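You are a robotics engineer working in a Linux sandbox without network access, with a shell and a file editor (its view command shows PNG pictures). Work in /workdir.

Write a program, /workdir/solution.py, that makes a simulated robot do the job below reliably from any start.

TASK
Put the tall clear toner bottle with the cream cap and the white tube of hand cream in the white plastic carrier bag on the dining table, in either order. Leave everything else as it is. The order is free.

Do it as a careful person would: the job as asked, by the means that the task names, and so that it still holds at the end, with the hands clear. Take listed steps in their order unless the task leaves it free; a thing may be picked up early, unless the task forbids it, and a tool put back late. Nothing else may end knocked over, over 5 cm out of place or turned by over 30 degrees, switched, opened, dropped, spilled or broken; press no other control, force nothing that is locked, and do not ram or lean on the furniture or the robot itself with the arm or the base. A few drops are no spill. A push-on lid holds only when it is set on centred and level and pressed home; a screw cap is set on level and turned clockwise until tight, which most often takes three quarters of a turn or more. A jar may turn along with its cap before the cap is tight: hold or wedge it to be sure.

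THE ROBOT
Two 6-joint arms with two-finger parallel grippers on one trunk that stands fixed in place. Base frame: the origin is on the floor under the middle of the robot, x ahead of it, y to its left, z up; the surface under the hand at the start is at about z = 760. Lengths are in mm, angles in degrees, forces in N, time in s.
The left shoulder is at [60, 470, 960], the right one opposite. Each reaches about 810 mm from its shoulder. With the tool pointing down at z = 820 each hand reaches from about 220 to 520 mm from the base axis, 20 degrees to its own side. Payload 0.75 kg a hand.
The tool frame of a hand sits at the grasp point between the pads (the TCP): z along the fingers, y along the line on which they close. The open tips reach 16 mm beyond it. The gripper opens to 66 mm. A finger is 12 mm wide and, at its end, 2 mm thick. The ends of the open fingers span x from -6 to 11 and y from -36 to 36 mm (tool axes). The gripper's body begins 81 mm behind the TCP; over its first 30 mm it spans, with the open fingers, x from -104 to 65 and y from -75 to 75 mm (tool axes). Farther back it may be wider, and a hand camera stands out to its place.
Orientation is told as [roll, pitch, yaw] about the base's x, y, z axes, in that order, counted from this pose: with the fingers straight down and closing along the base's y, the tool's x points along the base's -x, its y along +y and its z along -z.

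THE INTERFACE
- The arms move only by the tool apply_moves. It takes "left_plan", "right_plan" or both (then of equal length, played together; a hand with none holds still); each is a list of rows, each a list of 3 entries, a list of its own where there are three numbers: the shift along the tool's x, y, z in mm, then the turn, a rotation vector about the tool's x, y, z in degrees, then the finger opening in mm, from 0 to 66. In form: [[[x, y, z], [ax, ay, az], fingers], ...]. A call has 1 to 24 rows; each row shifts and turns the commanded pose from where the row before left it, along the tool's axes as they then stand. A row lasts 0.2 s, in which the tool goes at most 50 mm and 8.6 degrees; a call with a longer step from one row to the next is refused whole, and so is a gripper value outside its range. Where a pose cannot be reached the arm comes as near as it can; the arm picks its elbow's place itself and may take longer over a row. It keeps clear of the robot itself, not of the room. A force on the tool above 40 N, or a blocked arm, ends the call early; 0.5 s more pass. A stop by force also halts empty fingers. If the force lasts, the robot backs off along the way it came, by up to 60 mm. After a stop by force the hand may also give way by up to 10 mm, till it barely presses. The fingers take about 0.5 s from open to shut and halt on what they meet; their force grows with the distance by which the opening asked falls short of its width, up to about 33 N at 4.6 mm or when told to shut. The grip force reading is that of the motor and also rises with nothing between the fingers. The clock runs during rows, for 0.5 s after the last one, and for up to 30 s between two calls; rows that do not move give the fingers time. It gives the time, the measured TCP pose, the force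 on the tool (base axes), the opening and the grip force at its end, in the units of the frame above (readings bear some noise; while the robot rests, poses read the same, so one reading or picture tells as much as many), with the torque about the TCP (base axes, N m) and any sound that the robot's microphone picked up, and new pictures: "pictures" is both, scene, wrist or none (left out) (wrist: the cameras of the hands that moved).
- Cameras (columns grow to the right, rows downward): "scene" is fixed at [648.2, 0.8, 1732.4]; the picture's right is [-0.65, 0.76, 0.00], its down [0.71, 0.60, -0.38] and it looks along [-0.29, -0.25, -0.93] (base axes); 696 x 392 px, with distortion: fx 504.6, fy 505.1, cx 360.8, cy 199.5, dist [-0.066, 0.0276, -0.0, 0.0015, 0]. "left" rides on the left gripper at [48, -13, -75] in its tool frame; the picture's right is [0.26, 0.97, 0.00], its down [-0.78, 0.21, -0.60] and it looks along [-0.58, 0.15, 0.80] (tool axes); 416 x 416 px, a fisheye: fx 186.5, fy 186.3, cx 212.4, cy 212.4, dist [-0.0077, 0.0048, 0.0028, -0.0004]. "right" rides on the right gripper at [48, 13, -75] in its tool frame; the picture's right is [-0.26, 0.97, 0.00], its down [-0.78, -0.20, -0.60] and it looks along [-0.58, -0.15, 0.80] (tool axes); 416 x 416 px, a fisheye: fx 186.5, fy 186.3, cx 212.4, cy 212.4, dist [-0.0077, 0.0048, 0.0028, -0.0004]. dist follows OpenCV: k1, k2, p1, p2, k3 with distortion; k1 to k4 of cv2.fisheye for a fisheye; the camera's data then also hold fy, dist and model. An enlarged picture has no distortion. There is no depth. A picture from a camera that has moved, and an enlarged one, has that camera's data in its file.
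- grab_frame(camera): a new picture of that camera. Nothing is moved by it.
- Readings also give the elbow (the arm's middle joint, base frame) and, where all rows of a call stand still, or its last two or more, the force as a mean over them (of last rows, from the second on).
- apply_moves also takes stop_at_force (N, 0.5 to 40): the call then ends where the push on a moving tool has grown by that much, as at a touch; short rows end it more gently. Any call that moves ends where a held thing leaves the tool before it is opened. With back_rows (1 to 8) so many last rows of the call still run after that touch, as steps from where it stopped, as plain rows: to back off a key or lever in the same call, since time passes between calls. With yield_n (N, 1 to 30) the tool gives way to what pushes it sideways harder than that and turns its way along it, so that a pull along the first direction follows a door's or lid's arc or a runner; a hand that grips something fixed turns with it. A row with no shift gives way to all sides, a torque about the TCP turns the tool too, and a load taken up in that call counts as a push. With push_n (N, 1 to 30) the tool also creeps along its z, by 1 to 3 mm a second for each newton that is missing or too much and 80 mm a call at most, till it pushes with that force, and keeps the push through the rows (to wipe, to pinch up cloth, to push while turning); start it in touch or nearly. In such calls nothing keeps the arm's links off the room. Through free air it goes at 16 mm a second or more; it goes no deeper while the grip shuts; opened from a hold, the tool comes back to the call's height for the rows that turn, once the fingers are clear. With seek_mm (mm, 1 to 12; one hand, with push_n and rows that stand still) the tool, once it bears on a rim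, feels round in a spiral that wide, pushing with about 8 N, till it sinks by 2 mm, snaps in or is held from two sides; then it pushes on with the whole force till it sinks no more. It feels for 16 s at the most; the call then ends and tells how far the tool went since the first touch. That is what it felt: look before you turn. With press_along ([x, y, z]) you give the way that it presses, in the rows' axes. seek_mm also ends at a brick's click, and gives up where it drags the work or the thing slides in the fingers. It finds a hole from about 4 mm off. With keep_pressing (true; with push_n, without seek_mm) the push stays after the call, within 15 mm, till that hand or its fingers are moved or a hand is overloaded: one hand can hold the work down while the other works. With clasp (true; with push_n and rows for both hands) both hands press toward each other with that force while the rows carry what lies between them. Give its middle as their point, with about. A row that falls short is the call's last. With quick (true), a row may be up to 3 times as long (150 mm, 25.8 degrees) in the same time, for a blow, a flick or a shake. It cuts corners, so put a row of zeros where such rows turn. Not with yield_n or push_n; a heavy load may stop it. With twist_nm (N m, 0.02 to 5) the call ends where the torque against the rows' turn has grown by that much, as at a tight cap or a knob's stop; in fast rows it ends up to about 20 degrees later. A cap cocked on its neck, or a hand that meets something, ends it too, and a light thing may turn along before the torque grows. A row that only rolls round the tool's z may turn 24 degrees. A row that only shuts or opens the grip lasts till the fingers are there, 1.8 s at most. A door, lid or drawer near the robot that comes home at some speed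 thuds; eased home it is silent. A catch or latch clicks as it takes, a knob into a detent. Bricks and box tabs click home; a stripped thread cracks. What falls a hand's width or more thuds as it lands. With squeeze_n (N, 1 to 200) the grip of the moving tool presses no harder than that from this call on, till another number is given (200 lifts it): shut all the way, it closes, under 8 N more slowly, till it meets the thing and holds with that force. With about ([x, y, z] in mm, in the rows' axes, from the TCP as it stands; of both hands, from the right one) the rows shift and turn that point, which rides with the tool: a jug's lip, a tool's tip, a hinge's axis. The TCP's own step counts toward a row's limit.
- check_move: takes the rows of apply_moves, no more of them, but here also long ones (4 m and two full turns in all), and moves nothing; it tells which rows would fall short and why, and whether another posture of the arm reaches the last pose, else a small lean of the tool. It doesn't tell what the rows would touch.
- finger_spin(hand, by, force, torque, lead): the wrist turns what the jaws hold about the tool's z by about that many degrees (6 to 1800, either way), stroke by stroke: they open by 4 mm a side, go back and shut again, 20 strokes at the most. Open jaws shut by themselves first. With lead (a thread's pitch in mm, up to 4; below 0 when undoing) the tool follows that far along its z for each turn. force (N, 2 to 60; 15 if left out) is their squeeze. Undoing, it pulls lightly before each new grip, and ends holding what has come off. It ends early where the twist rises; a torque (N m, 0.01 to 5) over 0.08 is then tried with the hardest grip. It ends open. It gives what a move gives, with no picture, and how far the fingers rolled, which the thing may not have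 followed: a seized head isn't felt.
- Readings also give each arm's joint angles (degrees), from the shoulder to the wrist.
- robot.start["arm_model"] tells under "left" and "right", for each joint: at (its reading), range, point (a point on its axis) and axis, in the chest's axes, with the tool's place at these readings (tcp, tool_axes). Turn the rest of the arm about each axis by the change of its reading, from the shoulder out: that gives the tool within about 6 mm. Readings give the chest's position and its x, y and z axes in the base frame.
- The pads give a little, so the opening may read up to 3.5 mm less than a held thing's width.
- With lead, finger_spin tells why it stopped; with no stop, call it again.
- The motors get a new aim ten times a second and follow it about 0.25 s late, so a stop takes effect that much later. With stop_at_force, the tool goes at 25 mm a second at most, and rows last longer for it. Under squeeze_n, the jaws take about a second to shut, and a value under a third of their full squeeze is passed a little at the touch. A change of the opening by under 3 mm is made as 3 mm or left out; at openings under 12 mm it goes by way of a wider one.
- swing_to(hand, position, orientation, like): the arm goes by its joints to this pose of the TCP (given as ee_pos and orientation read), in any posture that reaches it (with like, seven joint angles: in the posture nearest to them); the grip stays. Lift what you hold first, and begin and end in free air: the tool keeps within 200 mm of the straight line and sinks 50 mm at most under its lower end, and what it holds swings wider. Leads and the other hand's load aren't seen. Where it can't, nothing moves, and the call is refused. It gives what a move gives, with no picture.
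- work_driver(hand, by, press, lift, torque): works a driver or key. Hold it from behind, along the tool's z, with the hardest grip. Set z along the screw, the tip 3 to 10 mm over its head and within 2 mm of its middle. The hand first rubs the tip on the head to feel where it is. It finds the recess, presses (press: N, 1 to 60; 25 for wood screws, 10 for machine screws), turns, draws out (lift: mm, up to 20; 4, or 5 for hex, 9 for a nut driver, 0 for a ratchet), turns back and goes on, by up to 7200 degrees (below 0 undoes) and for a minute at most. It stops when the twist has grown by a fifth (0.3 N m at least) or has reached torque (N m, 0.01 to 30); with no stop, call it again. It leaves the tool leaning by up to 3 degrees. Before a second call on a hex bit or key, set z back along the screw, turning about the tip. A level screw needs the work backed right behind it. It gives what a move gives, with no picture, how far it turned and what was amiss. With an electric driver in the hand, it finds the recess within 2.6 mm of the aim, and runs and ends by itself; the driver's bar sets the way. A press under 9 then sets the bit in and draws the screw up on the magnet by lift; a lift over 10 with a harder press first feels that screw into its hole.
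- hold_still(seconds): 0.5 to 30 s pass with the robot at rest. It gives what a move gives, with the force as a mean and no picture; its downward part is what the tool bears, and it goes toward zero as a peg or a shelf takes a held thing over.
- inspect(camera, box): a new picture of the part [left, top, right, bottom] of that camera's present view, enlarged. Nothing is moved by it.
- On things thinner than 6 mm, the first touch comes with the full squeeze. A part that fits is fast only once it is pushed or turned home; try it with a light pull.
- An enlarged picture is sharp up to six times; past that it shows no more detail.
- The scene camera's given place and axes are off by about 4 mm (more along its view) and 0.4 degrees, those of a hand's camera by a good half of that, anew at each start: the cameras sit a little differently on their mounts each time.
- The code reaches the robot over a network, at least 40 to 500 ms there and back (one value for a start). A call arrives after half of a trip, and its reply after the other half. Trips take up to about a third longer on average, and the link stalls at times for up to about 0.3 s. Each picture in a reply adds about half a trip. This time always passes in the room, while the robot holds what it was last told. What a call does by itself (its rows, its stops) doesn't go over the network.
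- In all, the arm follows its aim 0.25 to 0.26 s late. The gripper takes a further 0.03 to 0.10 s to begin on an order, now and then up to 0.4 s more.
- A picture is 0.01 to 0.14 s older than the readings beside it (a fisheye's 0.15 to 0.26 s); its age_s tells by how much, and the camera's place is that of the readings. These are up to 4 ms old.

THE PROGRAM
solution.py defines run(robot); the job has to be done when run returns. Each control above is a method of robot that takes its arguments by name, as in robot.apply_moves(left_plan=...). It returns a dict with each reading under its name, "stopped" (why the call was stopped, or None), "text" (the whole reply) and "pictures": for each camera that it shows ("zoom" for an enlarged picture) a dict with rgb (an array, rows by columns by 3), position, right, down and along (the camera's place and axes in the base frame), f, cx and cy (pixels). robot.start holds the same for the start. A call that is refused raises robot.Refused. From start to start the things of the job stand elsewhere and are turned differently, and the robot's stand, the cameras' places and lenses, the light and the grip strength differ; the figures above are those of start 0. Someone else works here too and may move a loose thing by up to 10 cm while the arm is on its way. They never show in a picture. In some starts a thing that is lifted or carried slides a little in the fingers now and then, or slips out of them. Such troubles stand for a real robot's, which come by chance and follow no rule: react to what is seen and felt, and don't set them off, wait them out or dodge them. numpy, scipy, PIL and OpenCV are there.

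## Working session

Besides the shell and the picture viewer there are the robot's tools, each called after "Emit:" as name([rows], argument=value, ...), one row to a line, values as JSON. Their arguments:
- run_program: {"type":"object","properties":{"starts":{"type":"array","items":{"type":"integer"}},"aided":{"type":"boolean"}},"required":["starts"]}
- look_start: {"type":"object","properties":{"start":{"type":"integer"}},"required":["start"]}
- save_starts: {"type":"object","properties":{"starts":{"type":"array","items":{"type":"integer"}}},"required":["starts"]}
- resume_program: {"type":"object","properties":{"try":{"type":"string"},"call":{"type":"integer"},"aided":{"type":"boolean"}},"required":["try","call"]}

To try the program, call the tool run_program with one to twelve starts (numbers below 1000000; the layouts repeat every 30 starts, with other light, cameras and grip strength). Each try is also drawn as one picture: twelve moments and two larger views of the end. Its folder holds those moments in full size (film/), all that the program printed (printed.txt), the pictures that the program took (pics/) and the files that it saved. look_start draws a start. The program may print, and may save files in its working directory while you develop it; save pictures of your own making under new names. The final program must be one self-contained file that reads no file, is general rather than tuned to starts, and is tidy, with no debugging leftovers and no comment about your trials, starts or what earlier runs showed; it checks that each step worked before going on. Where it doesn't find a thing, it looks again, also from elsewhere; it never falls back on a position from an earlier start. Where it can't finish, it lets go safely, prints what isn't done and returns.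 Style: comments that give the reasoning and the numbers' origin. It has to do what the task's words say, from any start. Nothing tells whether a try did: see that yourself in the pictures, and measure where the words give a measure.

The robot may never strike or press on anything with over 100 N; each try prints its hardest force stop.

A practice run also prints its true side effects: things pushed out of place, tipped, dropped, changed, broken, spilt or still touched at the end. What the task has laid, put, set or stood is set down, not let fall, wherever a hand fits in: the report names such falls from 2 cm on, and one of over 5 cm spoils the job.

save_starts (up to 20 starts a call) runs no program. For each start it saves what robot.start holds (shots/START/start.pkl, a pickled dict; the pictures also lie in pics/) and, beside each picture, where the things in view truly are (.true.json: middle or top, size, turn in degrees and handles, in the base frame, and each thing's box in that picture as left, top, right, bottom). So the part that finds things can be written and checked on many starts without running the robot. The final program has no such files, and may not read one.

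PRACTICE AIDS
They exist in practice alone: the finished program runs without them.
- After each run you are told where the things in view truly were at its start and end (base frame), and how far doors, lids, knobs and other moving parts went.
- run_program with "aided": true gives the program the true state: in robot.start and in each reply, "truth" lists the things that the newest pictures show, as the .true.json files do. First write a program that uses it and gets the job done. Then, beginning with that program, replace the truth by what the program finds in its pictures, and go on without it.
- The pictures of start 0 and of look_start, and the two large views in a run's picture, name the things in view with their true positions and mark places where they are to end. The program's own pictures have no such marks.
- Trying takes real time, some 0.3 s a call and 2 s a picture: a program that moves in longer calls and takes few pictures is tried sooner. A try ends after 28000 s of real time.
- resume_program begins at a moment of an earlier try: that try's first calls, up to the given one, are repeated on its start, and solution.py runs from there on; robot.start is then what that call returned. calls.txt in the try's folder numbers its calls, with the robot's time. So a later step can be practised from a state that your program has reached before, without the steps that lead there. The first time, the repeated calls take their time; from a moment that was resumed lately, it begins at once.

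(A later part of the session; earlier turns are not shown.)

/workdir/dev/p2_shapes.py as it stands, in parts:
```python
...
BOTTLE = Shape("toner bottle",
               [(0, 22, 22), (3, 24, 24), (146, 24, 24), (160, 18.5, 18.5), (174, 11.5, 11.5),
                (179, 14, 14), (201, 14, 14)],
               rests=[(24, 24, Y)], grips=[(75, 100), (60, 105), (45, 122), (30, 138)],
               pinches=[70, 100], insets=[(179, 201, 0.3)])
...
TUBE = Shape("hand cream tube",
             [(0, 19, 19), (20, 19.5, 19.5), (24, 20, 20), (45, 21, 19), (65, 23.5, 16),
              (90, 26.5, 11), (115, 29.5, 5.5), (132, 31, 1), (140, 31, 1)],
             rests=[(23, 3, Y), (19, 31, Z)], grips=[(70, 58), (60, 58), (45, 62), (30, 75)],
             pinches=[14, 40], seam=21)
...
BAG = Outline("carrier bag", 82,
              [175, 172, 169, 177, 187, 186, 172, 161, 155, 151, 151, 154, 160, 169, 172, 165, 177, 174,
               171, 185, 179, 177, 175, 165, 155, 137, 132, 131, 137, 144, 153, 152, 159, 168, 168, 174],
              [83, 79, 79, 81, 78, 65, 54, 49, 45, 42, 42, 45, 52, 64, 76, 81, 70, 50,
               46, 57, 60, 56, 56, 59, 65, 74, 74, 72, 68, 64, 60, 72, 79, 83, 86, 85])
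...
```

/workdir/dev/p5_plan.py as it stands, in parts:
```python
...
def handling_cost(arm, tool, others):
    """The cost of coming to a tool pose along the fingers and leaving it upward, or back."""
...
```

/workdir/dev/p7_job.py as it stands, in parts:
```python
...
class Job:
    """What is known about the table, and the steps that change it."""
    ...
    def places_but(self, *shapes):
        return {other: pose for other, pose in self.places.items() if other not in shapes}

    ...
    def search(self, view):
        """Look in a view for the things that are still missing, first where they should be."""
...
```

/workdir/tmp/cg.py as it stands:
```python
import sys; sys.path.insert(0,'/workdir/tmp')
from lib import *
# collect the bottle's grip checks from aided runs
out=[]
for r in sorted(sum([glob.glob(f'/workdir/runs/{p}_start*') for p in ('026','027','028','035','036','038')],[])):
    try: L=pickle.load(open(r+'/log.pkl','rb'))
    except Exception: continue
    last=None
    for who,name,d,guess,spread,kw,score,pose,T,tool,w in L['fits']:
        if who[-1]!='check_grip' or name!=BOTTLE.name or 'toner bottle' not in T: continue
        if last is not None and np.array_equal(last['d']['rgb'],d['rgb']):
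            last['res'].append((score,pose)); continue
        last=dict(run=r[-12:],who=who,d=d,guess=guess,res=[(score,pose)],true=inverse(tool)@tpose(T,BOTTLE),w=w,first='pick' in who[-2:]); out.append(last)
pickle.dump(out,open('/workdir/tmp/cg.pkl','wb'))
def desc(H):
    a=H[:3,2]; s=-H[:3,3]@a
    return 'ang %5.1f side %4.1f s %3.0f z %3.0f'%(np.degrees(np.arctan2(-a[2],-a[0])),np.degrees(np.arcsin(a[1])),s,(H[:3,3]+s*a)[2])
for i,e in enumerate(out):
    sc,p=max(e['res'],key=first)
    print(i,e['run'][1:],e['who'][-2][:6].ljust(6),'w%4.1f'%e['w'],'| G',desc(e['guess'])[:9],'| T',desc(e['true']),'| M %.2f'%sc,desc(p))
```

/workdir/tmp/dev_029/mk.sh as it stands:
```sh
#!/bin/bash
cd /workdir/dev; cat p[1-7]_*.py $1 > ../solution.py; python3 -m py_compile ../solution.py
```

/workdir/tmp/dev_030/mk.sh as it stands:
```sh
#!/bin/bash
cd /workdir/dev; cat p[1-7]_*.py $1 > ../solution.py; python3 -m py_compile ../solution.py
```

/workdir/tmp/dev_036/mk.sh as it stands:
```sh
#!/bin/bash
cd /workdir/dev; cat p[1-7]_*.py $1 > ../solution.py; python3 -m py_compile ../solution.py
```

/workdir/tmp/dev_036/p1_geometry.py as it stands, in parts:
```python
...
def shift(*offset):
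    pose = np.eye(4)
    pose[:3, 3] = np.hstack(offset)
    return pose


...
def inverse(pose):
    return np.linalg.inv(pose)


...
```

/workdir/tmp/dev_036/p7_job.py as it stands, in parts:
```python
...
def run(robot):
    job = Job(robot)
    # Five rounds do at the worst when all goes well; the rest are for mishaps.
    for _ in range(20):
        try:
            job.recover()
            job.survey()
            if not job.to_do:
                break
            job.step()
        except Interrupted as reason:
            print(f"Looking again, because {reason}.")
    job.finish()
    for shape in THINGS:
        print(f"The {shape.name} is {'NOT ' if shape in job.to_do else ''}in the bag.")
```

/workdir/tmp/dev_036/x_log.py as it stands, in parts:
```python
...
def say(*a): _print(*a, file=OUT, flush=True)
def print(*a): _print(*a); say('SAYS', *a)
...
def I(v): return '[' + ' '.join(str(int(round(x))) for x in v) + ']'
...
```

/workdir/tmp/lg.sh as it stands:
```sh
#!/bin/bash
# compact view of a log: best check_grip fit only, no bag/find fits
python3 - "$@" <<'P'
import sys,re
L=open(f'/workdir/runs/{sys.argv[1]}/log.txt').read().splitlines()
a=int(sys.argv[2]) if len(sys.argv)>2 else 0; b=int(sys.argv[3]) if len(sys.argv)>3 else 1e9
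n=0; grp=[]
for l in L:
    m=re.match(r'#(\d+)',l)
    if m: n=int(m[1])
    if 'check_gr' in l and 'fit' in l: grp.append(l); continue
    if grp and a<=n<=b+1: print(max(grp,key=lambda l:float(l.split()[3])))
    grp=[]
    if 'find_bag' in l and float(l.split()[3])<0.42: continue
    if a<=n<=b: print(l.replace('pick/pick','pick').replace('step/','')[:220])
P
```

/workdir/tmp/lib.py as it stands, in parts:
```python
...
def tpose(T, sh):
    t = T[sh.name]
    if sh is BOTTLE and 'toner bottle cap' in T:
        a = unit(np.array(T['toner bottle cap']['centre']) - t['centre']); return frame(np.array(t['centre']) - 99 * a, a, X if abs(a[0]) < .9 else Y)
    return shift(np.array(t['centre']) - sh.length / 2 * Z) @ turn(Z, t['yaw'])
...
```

View /workdir/tmp/ends.png

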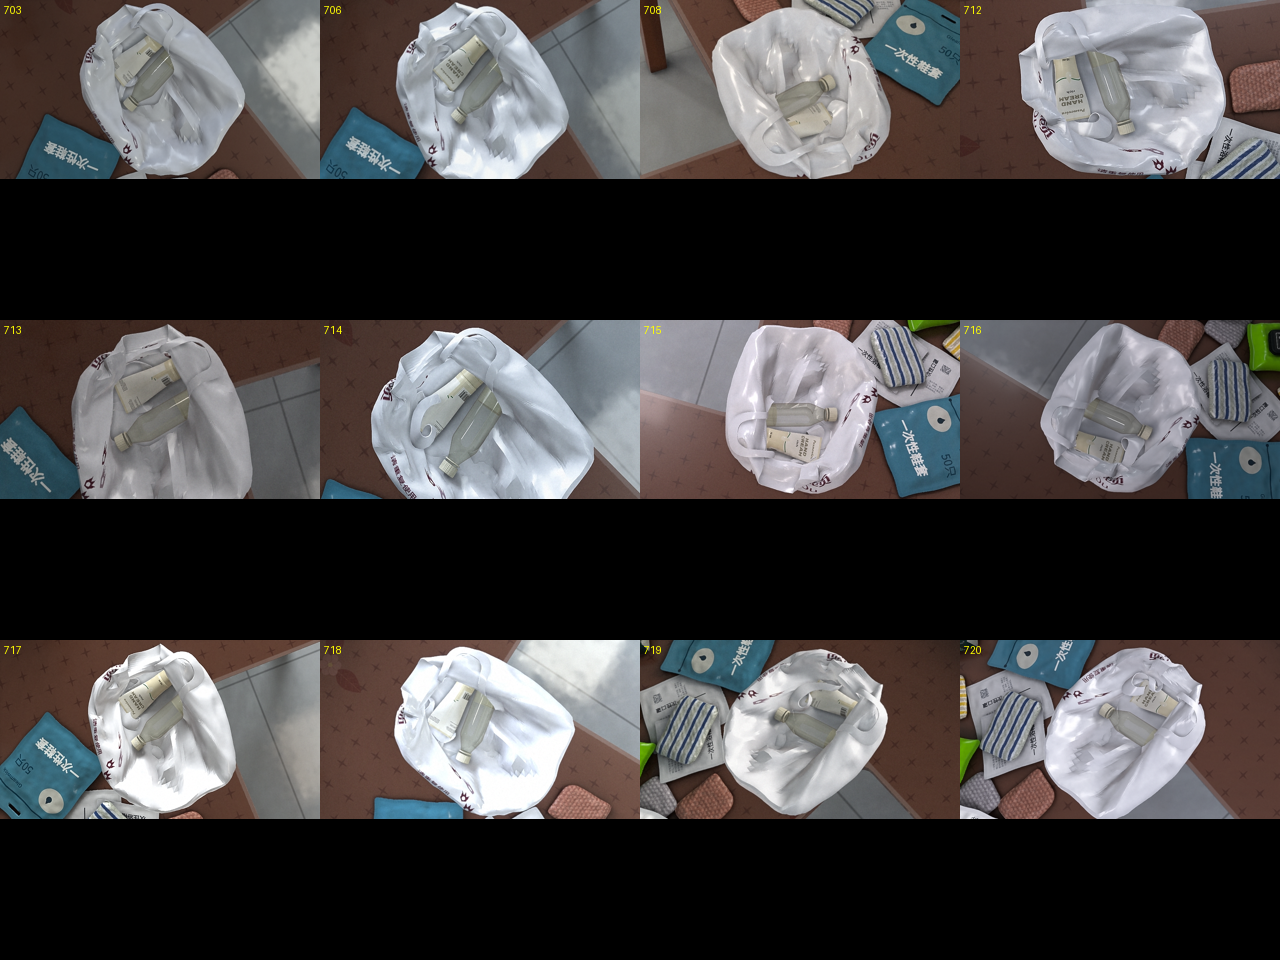

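```bash
cd /workdir; bash tmp/lg.sh 040_start708 70 100 | grep -v "search/find\|confirm_\|travel\|calibrat" | cut -c1-170; python3 - <<'E'
import sys; sys.path.insert(0,'/workdir/tmp')
from lib import *
L=pickle.load(open('/workdir/runs/040_start708/log.pkl','rb'))
for n,who,h,q,pose,w,T,F in L['calls']:
    if w<50 and 70<n<95:
        P=tpose(T,BOTTLE); H=inverse(pose)@P; a=H[:3,2]; s=-H[:3,3]@a
        print(n,who[-1][:10],w,'ang %.1f side %.1f'%(np.degrees(np.arctan2(-a[2],-a[0])),np.degrees(np.arcsin(a[1]))),'s %.0f'%s,'off',(H[:3,3]+s*a).round(),'worldtilt %.1f'%np.degrees(np.arccos(P[2,2])))
E
sed -i "s/('026','027','028','035','036','038')/('026','027','028','035','036','038','039','040')/" tmp/cg.py; python3 tmp/cg.py | tail -48
```

```text
#70 t93 pick/approach r1 w65.9 [296 48 879] d[-1 -2 -7] F18
     fit approach/sight ton 0.41 moved [-1 1 1] err [0 4 2]
#72 t94 pick/approach r2 w65.9 [285 71 873] d[11 -21 0] F18
     fit approach/sight ton 0.31 moved [-1 1 0] err [-1 5 2]
#74 t96 pick/approach r4 w65.9 [266 111 861] d[18 -38 6] F19
#75 t98 bag_it/pick r3 w41.8 [267 112 861] d[-1 1 -5] F20 ton[271 106 859]t1
#76 t99 pick/withdraw r3 w41.6 [266 110 875] d[1 3 -19] F24 ton[270 104 873]t2
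#77 t100 pick/withdraw r2 w35.7 [266 112 902] d[-1 1 -6] F18 ton[279 85 860]t12
     fit pick/check_gr ton 0.14 moved [2 0 -11] s 140 off [2 0 -12] ang 11 err [-7 14 3]
SAYS Interrupted, because the toner bottle has slipped in the fingers.
     fit recover/check_gr ton 0.12 moved [-3 -1 -5] s 141 off [3 2 -11] ang 14 err [-8 17 -1]
#80 t104 recover/set_down r3 w35.1 [266 111 920] d[0 2 3] F13 ton[278 84 878]t11
#81 t104 set_down/lower_an r1 w35.1 [266 111 920] d[-1 2 25] F11 ton[279 84 879]t11
#82 t105 set_down/lower_an r1 w35.1 [265 112 921] d[-2 2 19] F4 ton[279 85 880]t12
#83 t106 set_down/lower_an r1 w35.1 [266 113 923] d[-2 1 13] F2 ton[280 86 881]t12
#84 t107 set_down/lower_an r1 w35.1 [266 113 924] d[-2 1 7] F1 ton[280 87 882]t12
#85 t108 set_down/lower_an r1 w35.1 [266 113 924] d[-2 0 2] F7 ton[281 87 881]t13
#86 t108 set_down/lower_an r1 w35.1 [266 113 920] d[-2 0 0] F4 ton[281 88 879]t13
#87 t109 set_down/lower_an r1 w35.1 [266 113 916] d[-2 0 0] F4 ton[281 88 874]t13
#88 t110 set_down/lower_an r1 w35.1 [266 113 911] d[-2 0 0] F5 ton[281 88 869]t13
#89 t111 set_down/lower_an r1 w35.1 [266 113 906] d[-2 0 0] F3 ton[280 87 863]t13
#90 t112 set_down/lower_an r1 w35.1 [266 113 903] d[-3 0 -2] F12 ton[280 88 860]t13
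#91 t112 set_down/lower_an r1 w35.1 [266 114 903] d[-3 0 -7] F14
#92 t114 lower_an/let_go r3 w65.9 [265 113 896] d[-2 0 -5] F16 ton[282 85 860]t15
#93 t115 let_go/withdraw r4 w65.9 [282 75 891] d[-19 38 0] F23 ton[289 63 856]t27
#94 t116 let_go/withdraw r2 w65.9 [285 74 915] d[-3 0 -6] F22 ton[289 64 857]t25
#95 t118 let_go/withdraw r3 w65.9 [304 35 926] d[-19 38 5] F22 ton[297 35 841]t49
SURVEY [('ton', '[-333 233 24]'), ('han', '[-127 473 70]')] bag [648 -197 760] yaw -0 todo ['ton', 'han']
PICK right toner bottle [269 125 784] LYING angle 75 h 99 across 0 q [59 50 66 15 57 114] cost 0.25
75 pick 41.8 ang 15.5 side -0.5 s 101 off [ 2. -1. -7.] worldtilt 0.6
76 withdraw 41.6 ang 14.9 side -0.4 s 101 off [ 2. -1. -7.] worldtilt 2.2
77 withdraw 35.7 ang 26.8 side -0.5 s 134 off [ 17.  -1. -34.] worldtilt 11.7
80 set_down 35.1 ang 26.9 side -0.8 s 135 off [ 17.  -0. -33.] worldtilt 11.5
81 lower_and_ 35.1 ang 26.8 side -0.7 s 134 off [ 17.  -1. -33.] worldtilt 11.3
82 lower_and_ 35.1 ang 27.1 side -0.9 s 133 off [ 17.  -1. -34.] worldtilt 11.8
83 lower_and_ 35.1 ang 27.0 side -0.6 s 134 off [ 17.  -1. -34.] worldtilt 12.1
84 lower_and_ 35.1 ang 27.2 side -1.0 s 134 off [ 17.  -1. -34.] worldtilt 12.6
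85 lower_and_ 35.1 ang 26.6 side -0.8 s 135 off [ 17.  -1. -34.] worldtilt 12.3
86 lower_and_ 35.1 ang 27.2 side -0.5 s 133 off [ 17.  -2. -33.] worldtilt 13.0
87 lower_and_ 35.1 ang 27.1 side -0.7 s 134 off [ 17.  -2. -34.] worldtilt 13.0
88 lower_and_ 35.1 ang 26.9 side 0.1 s 134 off [ 17.  -2. -34.] worldtilt 12.8
89 lower_and_ 35.1 ang 26.6 side -0.8 s 135 off [ 17.  -1. -34.] worldtilt 12.4
90 lower_and_ 35.1 ang 26.9 side -0.5 s 135 off [ 17.  -1. -34.] worldtilt 13.0
91 lower_and_ 35.1 ang 26.4 side -0.4 s 134 off [ 17.  -1. -34.] worldtilt 13.0
117 38_start740 pick   w41.8 | G ang  15.0 | T ang  15.9 side -0.5 s 100 z  -4 | M 0.33 ang  18.6 side  1.1 s  99 z  -3
118 38_start740 carry_ w41.0 | G ang  18.6 | T ang  13.4 side -1.8 s 107 z -11 | M 0.28 ang  15.8 side  0.3 s 101 z  -6
119 38_start770 pick   w41.8 | G ang  14.9 | T ang  15.2 side  2.5 s  99 z  -2 | M 0.34 ang  17.4 side -1.6 s  96 z  -0
120 38_start770 carry_ w41.8 | G ang  17.4 | T ang  15.2 side  3.3 s  98 z   4 | M 0.32 ang  18.3 side -1.9 s  98 z  -0
121 38_start770 pick   w43.2 | G ang  15.4 | T ang  15.5 side -0.6 s  97 z  -1 | M 0.25 ang  18.6 side  0.7 s  94 z   0
122 38_start770 carry_ w43.2 | G ang  18.6 | T ang  15.8 side -1.4 s  93 z   2 | M 0.30 ang  19.6 side  1.6 s  96 z  -1
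123 39_start530 pick   w42.0 | G ang  15.0 | T ang  15.2 side  1.3 s  99 z  -3 | M 0.53 ang  17.2 side -1.8 s  98 z  -4
124 39_start530 carry_ w42.0 | G ang  17.2 | T ang  15.2 side  3.0 s  99 z  -2 | M 0.42 ang  21.1 side -3.3 s 101 z  -1
125 39_start530 pick   w42.2 | G ang  15.3 | T ang  16.1 side  0.3 s 100 z  -4 | M 0.44 ang  17.6 side  0.2 s  97 z  -2
126 39_start530 carry_ w42.2 | G ang  17.6 | T ang  15.9 side -0.8 s 100 z  -4 | M 0.41 ang  18.0 side  0.6 s  97 z  -1
127 39_start680 pick   w42.1 | G ang  15.2 | T ang  15.3 side  0.7 s 105 z  -7 | M 0.37 ang  18.2 side -1.9 s 105 z  -1
128 39_start680 carry_ w42.1 | G ang  18.2 | T ang  14.8 side  3.3 s 105 z   6 | M 0.33 ang  20.2 side -2.7 s 106 z   1
129 39_start680 pick   w43.2 | G ang  15.3 | T ang  16.1 side -0.0 s  97 z  -3 | M 0.34 ang  18.3 side  0.9 s  94 z   1
130 39_start680 carry_ w43.2 | G ang  18.3 | T ang  16.4 side -0.3 s  91 z   4 | M 0.34 ang  18.5 side  1.1 s  94 z   1
131 39_start710 pick   w41.4 | G ang  15.3 | T ang  15.1 side  1.6 s  97 z  -2 | M 0.44 ang  18.0 side -1.7 s  97 z  -0
132 39_start710 carry_ w41.4 | G ang  18.0 | T ang  14.3 side  3.5 s 100 z  -7 | M 0.35 ang  21.9 side -2.5 s 100 z  -4
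133 39_start710 pick   w42.6 | G ang  15.4 | T ang  16.0 side  0.1 s  97 z  -1 | M 0.30 ang  18.3 side  0.6 s  93 z  -1
134 39_start710 carry_ w42.1 | G ang  18.3 | T ang  18.9 side  0.5 s 148 z  -7 | M 0.30 ang  20.6 side  1.9 s 148 z  -7
135 40_start703 pick   w44.6 | G ang  15.3 | T ang  16.3 side  0.2 s  94 z  -4 | M 0.39 ang  17.7 side  0.7 s  92 z   0
136 40_start703 carry_ w44.6 | G ang  15.3 | T ang  14.9 side  0.7 s 102 z  -4 | M 0.37 ang  19.8 side  0.9 s  96 z   0
137 40_start706 pick   w40.7 | G ang  15.1 | T ang  15.4 side  1.8 s 100 z  -7 | M 0.26 ang  19.8 side -0.9 s 100 z  -4
138 40_start706 carry_ w40.7 | G ang  15.1 | T ang  12.4 side  3.2 s  99 z  -9 | M 0.31 ang  19.7 side  1.2 s 101 z  -8
139 40_start708 pick   w41.6 | G ang  15.4 | T ang  15.2 side -0.3 s 142 z  -6 | M 0.40 ang  17.8 side -1.8 s 141 z  -5
140 40_start708 recove w41.6 | G ang  15.4 | T ang  14.7 side -0.7 s 142 z  -6 | M 0.41 ang  17.8 side -1.9 s 142 z  -6
141 40_start708 pick   w35.7 | G ang  15.2 | T ang  26.8 side -0.5 s 134 z -34 | M 0.14 ang  11.3 side  0.3 s 140 z -12
142 40_start708 recove w35.7 | G ang  15.2 | T ang  26.4 side -0.8 s 133 z -34 | M 0.12 ang  14.0 side  1.7 s 141 z -11
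143 40_start708 pick   w41.6 | G ang  14.6 | T ang  14.6 side  0.8 s 103 z  -7 | M 0.50 ang  15.6 side  0.0 s  99 z  -1
144 40_start708 carry_ w41.0 | G ang  14.6 | T ang  11.7 side  1.0 s 107 z -12 | M 0.33 ang  15.3 side  0.8 s 103 z  -3
145 40_start712 pick   w41.5 | G ang  15.2 | T ang  16.8 side  0.3 s 100 z -14 | M 0.50 ang  17.9 side  1.4 s  96 z  -3
146 40_start712 carry_ w41.5 | G ang  15.2 | T ang  16.5 side -0.4 s 102 z -12 | M 0.43 ang  18.3 side  0.6 s  96 z  -2
147 40_start713 pick   w42.3 | G ang  15.3 | T ang  16.0 side  0.1 s  96 z  -6 | M 0.53 ang  19.0 side  0.3 s  95 z  -2
148 40_start713 carry_ w42.0 | G ang  15.3 | T ang  11.3 side  0.8 s 119 z  -4 | M 0.45 ang  15.4 side  0.4 s 119 z  -6
149 40_start714 pick   w42.3 | G ang  30.2 | T ang  29.8 side -0.4 s 102 z  -9 | M 0.39 ang  35.1 side  0.8 s 119 z  -3
150 40_start714 carry_ w42.3 | G ang  30.2 | T ang  30.2 side -0.1 s 102 z  -4 | M 0.41 ang  28.8 side -0.2 s 105 z   2
151 40_start715 pick   w42.0 | G ang  15.1 | T ang  15.3 side -1.0 s  96 z -10 | M 0.49 ang  16.3 side -1.2 s  96 z  -3
152 40_start715 carry_ w40.8 | G ang  15.1 | T ang  13.4 side  1.3 s 102 z  -8 | M 0.44 ang  16.3 side -0.4 s 101 z  -6
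153 40_start716 pick   w42.9 | G ang  15.0 | T ang  15.5 side  0.2 s  97 z  -8 | M 0.40 ang  15.4 side  0.3 s  99 z  -0
154 40_start716 carry_ w42.9 | G ang  15.0 | T ang  13.8 side -1.0 s  99 z  -2 | M 0.36 ang  16.6 side  0.6 s  99 z   1
155 40_start717 pick   w44.8 | G ang  15.9 | T ang  14.5 side -0.8 s 123 z   5 | M 0.29 ang  17.8 side  0.2 s 128 z  -0
156 40_start717 recove w44.8 | G ang  15.9 | T ang  14.6 side -0.8 s 123 z   5 | M 0.30 ang  17.4 side  0.2 s 127 z  -0
157 40_start717 pick   w44.8 | G ang  15.6 | T ang  15.9 side  0.1 s  94 z   3 | M 0.30 ang  18.5 side  0.6 s  96 z   1
158 40_start717 carry_ w44.6 | G ang  15.6 | T ang  17.1 side  0.1 s 103 z   7 | M 0.41 ang  19.7 side  0.6 s 105 z   6
159 40_start718 pick   w42.5 | G ang  15.2 | T ang  15.3 side -0.4 s  98 z  -2 | M 0.28 ang  16.6 side -0.1 s  97 z  -0
160 40_start718 carry_ w41.0 | G ang  15.2 | T ang  16.4 side  1.5 s 102 z -10 | M 0.34 ang  19.4 side  1.3 s 103 z  -8
161 40_start719 pick   w42.9 | G ang  29.9 | T ang  30.3 side -0.6 s 106 z  -8 | M 0.55 ang  32.7 side  0.5 s 107 z  -4
162 40_start719 carry_ w42.9 | G ang  29.9 | T ang  30.1 side -0.1 s 108 z  -6 | M 0.52 ang  33.4 side  0.9 s 110 z  -4
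163 40_start720 pick   w43.9 | G ang  30.2 | T ang  31.6 side  2.4 s 110 z   2 | M 0.56 ang  33.3 side  0.0 s 108 z  -0
164 40_start720 carry_ w43.9 | G ang  30.2 | T ang  32.1 side  1.4 s 109 z  -3 | M 0.57 ang  33.1 side -0.4 s 109 z  -0
```

```bash
cd /workdir; grep -h "SAYS" runs/0[2-4]*/log.txt | sed 's/Looking again/Interrupted/; s/row [0-9]*/row N/; s/at [0-9]* N/at N/' | cut -c1-130 | sort | uniq -c | sort -rn | head -30; grep -l "has been moved" runs/0[2-4]*/log.txt; python3 - <<'E'
import glob,re,numpy as np
for f in sorted(glob.glob('/workdir/runs/0[2-4]*/log.txt')):
    last={};picked=set()
    for l in open(f):
        if l.startswith('PICK'): picked.add(l.split()[2][:3])
        if l.startswith('SURVEY'):
            m=re.search(r'bag \[(\S+) (\S+) \S+\] yaw (\S+)',l); b=np.array([float(m[1]),float(m[2])]); y=np.radians(float(m[3])); R=np.array([[np.cos(y),-np.sin(y)],[np.sin(y),np.cos(y)]])
            now={k:b+R@[float(x),float(yy)] for k,x,yy in re.findall(r"\('(\w+)', '\[(\S+) (\S+) \S+\]'\)",l)}
            todo=re.findall(r"'(\w+)'",l.split('todo')[1])
            for k in now:
                if k in last and k not in picked and k in todo and np.linalg.norm(now[k]-last[k])>20: print(f[14:26],k,last[k].round(),now[k].round())
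            last=now;picked=set()
E
```

```text
     96 SAYS The hand cream tube is in the bag.
     93 SAYS The toner bottle is in the bag.
     51 SAYS Interrupted, because the toner bottle is not to be seen.
     26 SAYS Interrupted, because no hand has a clear grip on the toner bottle.
     22 SAYS Interrupted, because the hand cream tube has slipped in the fingers.
     17 SAYS Interrupted, because the toner bottle has slipped in the fingers.
     17 SAYS Interrupted, because no hand has a clear grip on the hand cream tube.
     11 SAYS Interrupted, because the hand cream tube is not to be seen.
      9 SAYS Interrupted, because the right arm stopped in row N (right hand): the held thing left the tool; the commanded pose is now the
      5 SAYS The toner bottle is NOT in the bag.
      5 SAYS Interrupted, because the toner bottle is not in the fingers.
      4 SAYS Interrupted, because the hand cream tube has been moved.
      3 SAYS Interrupted, because the hand cream tube is not in the fingers.
      3 SAYS Interrupted, because the fingers have missed the hand cream tube.
      3 SAYS Interrupted, because INJECTED stop.
      2 SAYS The hand cream tube is NOT in the bag.
      2 SAYS Interrupted, because the right arm stopped in row N (right hand): the force on the tool passed its limit at N (the readings a
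      2 SAYS Interrupted, because the carrier bag has been moved.
      1 SAYS Interrupted, because the toner bottle has been moved.
      1 SAYS Interrupted, because the right hand does not see the hand cream tube where it was.
      1 SAYS Interrupted, because the left arm stopped in row N (left hand): the force on the tool passed its limit at N (the readings are
runs/020_start101/log.txt
runs/028_start335/log.txt
runs/030_start533/log.txt
runs/036_start660/log.txt
runs/036_start677/log.txt
runs/036_start680/log.txt
020_start101 han [ 853. -372.] [357. 240.]
036_start664 ton [ 625. -157.] [ 605. -106.]
```

```bash
cd /workdir; cat > dev/x_move.py <<'E'

# ===== injection: the believed places go stale while the arm is on its way =====
def _offset(job):
    rng = STATE.setdefault('rng', np.random.default_rng(int(abs(job.robot.start['left_wrist_force'][0] * 100 + job.robot.start['right_ee_pos'][1] * 10))))
    a = rng.uniform(0, 2 * np.pi); return shift(rng.uniform(40, 100) * np.array([np.cos(a), np.sin(a), 0]))
_approach, _bear, _lay = Job.approach, Job.take_bearings, Job.lay_in_bag
def _stale(self, arm, shape, grip):
    done = STATE.setdefault('moved', {})
    if shape not in done:
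        for _ in range(30):
            d = _offset(self)
            if handling_cost(arm, d @ self.places[shape] @ grip, self.places_but(shape)) < np.inf: break
        done[shape] = self.places[shape]; self.places[shape] = d @ self.places[shape]; STATE['late'] = shape; say('INJECTED move', shape.name, I(d[:3, 3]))
    return _approach(self, arm, shape, grip)
def _bearings(self, arm, shape, tilts):
    if STATE.get('late') is shape:
        STATE['late'] = None; stale = self.places[shape]; self.places[shape] = STATE['moved'][shape]
        _bear(self, arm, shape, tilts); self.places[shape] = stale
    else: _bear(self, arm, shape, tilts)
def _laying(self):
    if 'bagmoved' not in STATE and self.load is STATE['rng'].choice([BOTTLE, TUBE]):
        STATE['bagmoved'] = 1; d = _offset(self); self.places[BAG] = d @ self.places[BAG]; say('INJECTED move bag', I(d[:3, 3]))
    _lay(self)
Job.approach, Job.take_bearings, Job.lay_in_bag = _stale, _bearings, _laying
E
bash dev/mk.sh "x_log.py x_move.py"
```

```text
(no output)
```

Emit:
run_program(starts=[721,722,723,724,725,726,727,728], aided=true)

```text
start 721: the program ran to its end; ended at 328 s after 190 calls; force stops 0; side effects: none; picture: runs/041_start721/film.png
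truly, at the start (base frame, mm): toner bottle middle [308.0, 142.0, 859.0], turned -25.0 degrees; plastic carrier bag middle [644.0, -247.0, 806.0]; hand cream tube middle [427.0, 162.0, 830.0], turned 10.0 degrees; toner bottle cap middle [308.0, 142.0, 953.0], turned -25.0 degrees
truly, at the end (base frame, mm): toner bottle middle [624.0, -218.0, 784.0], turned -169.0 degrees; plastic carrier bag middle [639.0, -243.0, 798.0]; hand cream tube middle [571.0, -228.0, 773.0], turned -176.0 degrees
truly, parts that move: wipe pack lid turns from 0 (shut) to 160 (open) degrees: -0 at the start, -0 to -0 on the way, -0 at the end
Interrupted, because the toner bottle has been moved.
Interrupted, because the carrier bag has been moved.
Interrupted, because the hand cream tube has been moved.
The toner bottle is in the bag.
The hand cream tube is in the bag.

start 722: the program ran to its end; ended at 406 s after 304 calls; force stops 0; side effects: none; picture: runs/041_start722/film.png
truly, at the start (base frame, mm): toner bottle middle [315.0, -31.0, 859.0], turned -160.0 degrees; plastic carrier bag middle [644.0, -248.0, 806.0]; hand cream tube middle [412.0, 188.0, 830.0], turned 104.0 degrees; toner bottle cap middle [315.0, -31.0, 953.0], turned -160.0 degrees
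truly, at the end (base frame, mm): toner bottle middle [624.0, -205.0, 783.0], turned 15.0 degrees; plastic carrier bag middle [649.0, -236.0, 793.0]; hand cream tube middle [568.0, -216.0, 773.0], turned 4.0 degrees
truly, parts that move: wipe pack lid turns from 0 (shut) to 160 (open) degrees: -0 at the start, -0 to -0 on the way, -0 at the end
Interrupted, because the right hand does not see the toner bottle where it was.
Interrupted, because the toner bottle has slipped in the fingers.
Interrupted, because the hand cream tube has been moved.
The toner bottle is in the bag.
The hand cream tube is in the bag.

start 723: the program ran to its end; ended at 283 s after 178 calls; force stops 0; side effects: none; picture: runs/041_start723/film.png
truly, at the start (base frame, mm): toner bottle middle [366.0, 18.0, 859.0], turned -118.0 degrees; plastic carrier bag middle [644.0, -197.0, 806.0]; hand cream tube middle [342.0, 132.0, 830.0], turned 53.0 degrees; toner bottle cap middle [366.0, 18.0, 953.0], turned -118.0 degrees
truly, at the end (base frame, mm): toner bottle middle [618.0, -166.0, 784.0], turned -162.0 degrees; plastic carrier bag middle [636.0, -193.0, 795.0]; hand cream tube middle [556.0, -186.0, 773.0], turned -176.0 degrees
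Interrupted, because the toner bottle has been moved.
Interrupted, because the hand cream tube has been moved.
Interrupted, because the carrier bag has been moved.
The toner bottle is in the bag.
The hand cream tube is in the bag.

start 724: the program ran to its end; ended at 199 s after 139 calls; force stops 0; side effects: none; picture: runs/041_start724/film.png
truly, at the start (base frame, mm): toner bottle middle [558.0, -20.0, 859.0], turned -4.0 degrees; plastic carrier bag middle [694.0, -247.0, 806.0]; hand cream tube middle [452.0, 84.0, 830.0], turned -89.0 degrees; toner bottle cap middle [558.0, -20.0, 953.0], turned -4.0 degrees
truly, at the end (base frame, mm): toner bottle middle [667.0, -222.0, 784.0], turned -167.0 degrees; plastic carrier bag middle [679.0, -249.0, 794.0]; hand cream tube middle [590.0, -252.0, 773.0], turned -161.0 degrees
truly, parts that move: wipe pack lid turns from 0 (shut) to 160 (open) degrees: -0 at the start, -0 to -0 on the way, -0 at the end
Interrupted, because the toner bottle has been moved.
Interrupted, because the hand cream tube has been moved.
The toner bottle is in the bag.
The hand cream tube is in the bag.

start 725: the program ran to its end; ended at 514 s after 256 calls; force stops 0; side effects: hand cream tube was let fall 3 cm into its place; picture: runs/041_start725/film.png
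truly, at the start (base frame, mm): toner bottle middle [403.0, -85.0, 859.0], turned -126.0 degrees; plastic carrier bag middle [644.0, -248.0, 806.0]; hand cream tube middle [440.0, 86.0, 830.0], turned 54.0 degrees; toner bottle cap middle [403.0, -85.0, 953.0], turned -126.0 degrees
truly, at the end (base frame, mm): toner bottle middle [625.0, -207.0, 783.0], turned 16.0 degrees; plastic carrier bag middle [631.0, -225.0, 795.0]; hand cream tube middle [578.0, -206.0, 782.0], turned -163.0 degrees
truly, parts that move: wipe pack lid turns from 0 (shut) to 160 (open) degrees: -0 at the start, -0 to -0 on the way, -0 at the end
Interrupted, because the toner bottle has been moved.
Interrupted, because the toner bottle has slipped in the fingers.
Interrupted, because the hand cream tube has been moved.
Interrupted, because the hand cream tube has slipped in the fingers.
Interrupted, because the carrier bag has been moved.
The toner bottle is in the bag.
The hand cream tube is in the bag.

start 726: the program ran to its end; ended at 486 s after 331 calls; force stops 0; side effects: none; picture: runs/041_start726/film.png
truly, at the start (base frame, mm): toner bottle middle [240.0, 154.0, 859.0], turned 86.0 degrees; plastic carrier bag middle [644.0, -248.0, 806.0]; hand cream tube middle [506.0, -37.0, 830.0], turned 160.0 degrees; toner bottle cap middle [240.0, 154.0, 953.0], turned 86.0 degrees
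truly, at the end (base frame, mm): toner bottle middle [617.0, -208.0, 784.0], turned -167.0 degrees; plastic carrier bag middle [638.0, -240.0, 797.0]; hand cream tube middle [573.0, -220.0, 779.0], turned 10.0 degrees
truly, parts that move: wipe pack lid turns from 0 (shut) to 160 (open) degrees: -0 at the start, -0 to -0 on the way, -0 at the end
Interrupted, because the right hand does not see the toner bottle where it was.
solution.py:1459: RuntimeWarning: invalid value encountered in arccos
  say('PICK', arm.side, shape.name, I(self.places[shape][:3, 3]), 'standing' if is_standing(self.places[shape]) else 'LYING', 'angle %.0f' % np.degrees(np.arccos(-grip[2, 2])), 'h %.0f' % grip[2, 3], 'across %.0f' % np.degrees(np.arccos(abs(grip[0, 1]))), 'q', I(arm.solve(tool)), 'cost %.2f' % handling_cost(arm, tool, self.places_but(shape)))
Interrupted, because the toner bottle has slipped in the fingers.
Interrupted, because the hand cream tube has been moved.
Interrupted, because the carrier bag has been moved.
Interrupted, because the right arm stopped in row 11 (right hand): the held thing left the tool; the commanded pose is now the measured one.
The toner bottle is in the bag.
The hand cream tube is in the bag.

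start 727: the program ran to its end; ended at 518 s after 560 calls; force stops 1, the hardest at 40 N; side effects: carrier bag was pushed out of place; cream tube was dropped, not set down; hand cream tube was let fall 11 cm into its place; picture: runs/041_start727/film.png
truly, at the start (base frame, mm): toner bottle middle [281.0, 61.0, 859.0], turned 90.0 degrees; plastic carrier bag middle [644.0, -297.0, 806.0]; hand cream tube middle [357.0, -64.0, 830.0], turned -115.0 degrees; toner bottle cap middle [281.0, 61.0, 953.0], turned 90.0 degrees
truly, at the end (base frame, mm): toner bottle middle [563.0, -276.0, 784.0], turned 10.0 degrees; plastic carrier bag middle [602.0, -268.0, 790.0]; hand cream tube middle [640.0, -312.0, 778.0], turned 10.0 degrees
truly, parts that move: wipe pack lid turns from 0 (shut) to 160 (open) degrees: -0 at the start, -0 to -0 on the way, -0 at the end
Interrupted, because the toner bottle has been moved.
Interrupted, because the toner bottle has slipped in the fingers.
Interrupted, because the toner bottle has slipped in the fingers.
Interrupted, because the hand cream tube has been moved.
Interrupted, because the right arm stopped in row 3 (right hand): the force on the tool passed its limit at 40 N (the readings are from after the stop); the commanded pose is now the measured one.
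Interrupted, because no hand has a clear grip on the hand cream tube.
Interrupted, because no hand has a clear grip on the hand cream tube.
Interrupted, because no hand has a clear grip on the hand cream tube.
Interrupted, because no hand has a clear grip on the hand cream tube.
Interrupted, because no hand has a clear grip on the hand cream tube.
Interrupted, because no hand has a clear grip on the hand cream tube.
Interrupted, because no hand has a clear grip on the hand cream tube.
Interrupted, because no hand has a clear grip on the hand cream tube.
Interrupted, because no hand has a clear grip on the hand cream tube.
Interrupted, because the hand cream tube is not to be seen.
Interrupted, because no hand has a clear grip on the hand cream tube.
Interrupted, because no hand has a clear grip on the hand cream tube.
Interrupted, because no hand has a clear grip on the hand cream tube.
Interrupted, because no hand has a clear grip on the hand cream tube.
The toner bottle is in the bag.
The hand cream tube is NOT in the bag.

start 728: the program ran to its end; ended at 311 s after 179 calls; force stops 0; side effects: none; picture: runs/041_start728/film.png
truly, at the start (base frame, mm): toner bottle middle [372.0, 99.0, 859.0], turned 52.0 degrees; plastic carrier bag middle [644.0, -297.0, 806.0]; hand cream tube middle [418.0, -51.0, 830.0], turned 170.0 degrees; toner bottle cap middle [372.0, 99.0, 953.0], turned 52.0 degrees
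truly, at the end (base frame, mm): toner bottle middle [624.0, -262.0, 784.0], turned 14.0 degrees; plastic carrier bag middle [640.0, -291.0, 793.0]; hand cream tube middle [561.0, -276.0, 773.0], turned 1.0 degrees
truly, parts that move: wipe pack lid turns from 0 (shut) to 160 (open) degrees: -0 at the start, -0 to -0 on the way, -0 at the end
Interrupted, because the toner bottle has been moved.
Interrupted, because the carrier bag has been moved.
Interrupted, because the hand cream tube has been moved.
The toner bottle is in the bag.
The hand cream tube is in the bag.
```

```bash
cd /workdir; grep -A14 "INJECTED move bag" runs/041_*/log.txt | grep "INJ\|confirm_ car\|SAYS" | cut -c1-140; echo; n=$(grep -n "INJECTED move bag" runs/041_start727/log.txt | cut -d: -f1); sed -n "$((n-3)),$((n+150))p" runs/041_start727/log.txt | grep -v "search/find\|check_gr\|travel\|approach\|calibrat" | cut -c1-190 | head -70
```

```text
runs/041_start721/log.txt:INJECTED move bag [-47 -20 0]
runs/041_start723/log.txt:INJECTED move bag [-25 51 0]
runs/041_start725/log.txt:INJECTED move bag [-59 -38 0]
runs/041_start726/log.txt:INJECTED move bag [61 37 0]
runs/041_start727/log.txt:INJECTED move bag [69 -32 0]
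runs/041_start728/log.txt:INJECTED move bag [-41 20 0]
runs/041_start728/log.txt-     fit lay_in_b/confirm_ car 0.12 moved [-1 -6 0] err [-41 15 0]
runs/041_start728/log.txt-     fit lay_in_b/confirm_ car 0.52 moved [41 -20 0] err [1 2 0]
runs/041_start728/log.txt-SAYS Interrupted, because the carrier bag has been moved.

INJECTED move bag [69 -32 0]
#195 t264 lay_in_b/carry_to r11 w33.3 [352 -69 947] d[0 4 -77] F9 han[352 -64 962]t2
#196 t267 lay_in_b/carry_to r11 w33.3 [567 -162 992] d[-219 89 -33] F17 han[566 -156 1005]t17
#197 t270 lay_in_b/carry_to r11 w31.2 [615 -282 946] d[-52 127 46] F24 han[615 -276 955]t40
#199 t273 lay_in_b/carry_to r5 w31.2 [599 -308 921] d[17 29 27] F28 han[601 -304 930]t51
     fit lay_in_b/confirm_ car 0.07 moved [1 2 0] err [58 -40 0]
     fit lay_in_b/confirm_ car 0.35 moved [-70 32 0] err [-14 -9 0]
#202 t277 bag_it/lay_in_b r7 w30.9 [603 -299 838] d[-3 -10 84] F9 ton[589 -261 784]t90 han[606 -302 838]t77
#203 t278 bag_it/lay_in_b r1 w30.9 [602 -298 832] d[-2 1 -2] F14 ton[586 -261 784]t90 han[605 -302 830]t84 pla[615 -242 794]
#204 t279 bag_it/lay_in_b r3 w30.9 [607 -274 831] d[-9 -22 -7] F23 ton[587 -234 783]t90 han[609 -278 828]t90 pla[617 -230 795]
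#205 t280 bag_it/lay_in_b r2 w30.7 [605 -271 830] d[-12 3 -24] F29 ton[586 -230 783]t90 han[608 -274 827]t89 pla[617 -229 795]
#206 t281 bag_it/lay_in_b r1 w30.7 [605 -271 830] d[-18 6 -38] F34
#207 t282 bag_it/lay_in_b r3 w30.7 [609 -244 829] d[-26 -22 -47] F38 ton[590 -200 783]t90 han[611 -247 827]t94 pla[623 -203 794]
HOLD ASTRAY 70 mm 7 deg
#208 t283 bag_it/lay_in_b rS w30.7 [610 -243 831] d[0 -1 0] F10 ton[591 -199 783]t90 han[612 -247 828]t94 pla[623 -202 794]
#209 t284 bag_it/lay_in_b r3 w30.7 [610 -243 831] d[-1 -1 0] F26 han[612 -247 828]t95 pla[623 -202 793]
#210 t286 bag_it/lay_in_b r3 w30.7 [610 -243 831] d[-11 -3 -30] F7 stopped in row 3 (right hand): the force on the tool passed its limit at 40 N (the readings are from after the stop); the c
SAYS Interrupted, because the right arm stopped in row 3 (right hand): the force on the tool passed its limit at 40 N (the readings are from after the stop); the commanded pose is now the me
#211 t287 recover/withdraw r4 w30.7 [602 -267 830] d[6 24 -2] F23 ton[584 -226 783]t90 han[605 -269 830]t84 pla[616 -224 793]
#212 t288 recover/withdraw r1 w30.7 [603 -267 830] d[-4 -4 -14] F22 ton[584 -227 783]t90 han[605 -270 830]t83 pla[616 -225 793]
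#213 t289 recover/withdraw r3 w30.7 [602 -294 831] d[-7 19 -31] F16 ton[583 -257 783]t90 han[606 -297 830]t82 pla[613 -251 793]
#214 t291 recover/withdraw r7 w30.7 [585 -319 873] d[7 15 -72] F10 ton[568 -275 784]t90 han[590 -323 872]t81 pla[604 -264 793]
#215 t292 recover/withdraw r4 w30.7 [601 -309 924] d[-11 -10 -29] F10 han[605 -313 921]t83
#217 t295 recover/lower_an r1 w30.7 [602 -307 926] d[1 1 19] F29 han[607 -312 924]t83
#218 t296 recover/lower_an r1 w30.7 [602 -307 921] d[1 1 18] F30 han[607 -312 919]t83
#219 t296 recover/lower_an r1 w30.7 [602 -307 916] d[1 1 17] F29 han[606 -312 915]t84
#220 t298 recover/lower_an r1 w30.7 [602 -307 914] d[1 0 16] F26 han[607 -311 912]t84
#221 t298 recover/lower_an r1 w30.7 [602 -307 909] d[1 0 15] F24 han[606 -311 908]t84
#222 t299 recover/lower_an r1 w30.7 [602 -307 905] d[2 0 14] F22 han[606 -311 904]t84
#223 t300 recover/lower_an r1 w30.7 [602 -306 903] d[1 0 11] F21 han[607 -311 901]t84
#224 t301 recover/lower_an r1 w30.7 [603 -307 901] d[1 0 9] F13 han[607 -311 898]t84
#225 t301 recover/lower_an r1 w30.7 [602 -307 896] d[1 0 9] F18 han[606 -311 894]t84
#226 t302 recover/lower_an r1 w30.7 [603 -306 895] d[0 0 5] F15 han[607 -311 892]t84
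#227 t303 recover/lower_an r1 w30.7 [603 -306 892] d[0 0 3] F12 han[607 -311 890]t84
#228 t304 lower_an/let_go r3 w65.8 [603 -306 892] d[0 0 -2] F7 ton[563 -276 784]t90 han[632 -312 783]t87 pla[602 -268 792]
#229 t306 let_go/withdraw r4 w65.8 [592 -302 913] d[12 -5 -25] F8 han[634 -312 782]t88 pla[602 -268 791]
#230 t307 let_go/withdraw r2 w65.8 [595 -297 936] d[-1 -1 -3] F12 han[635 -312 781]t88
#231 t308 let_go/withdraw r3 w65.8 [586 -290 979] d[10 -5 -24] F9 han[637 -312 780]t90 pla[602 -268 790]
SURVEY [('ton', '[-12 -17 25]'), ('han', '[78 -30 14]')] bag [575 -275 760] yaw -15 todo ['han']
SAYS Interrupted, because no hand has a clear grip on the hand cream tube.
SURVEY [('ton', '[-35 -19 25]'), ('han', '[54 -28 12]')] bag [597 -280 760] yaw -15 todo ['han']
SAYS Interrupted, because no hand has a clear grip on the hand cream tube.
```

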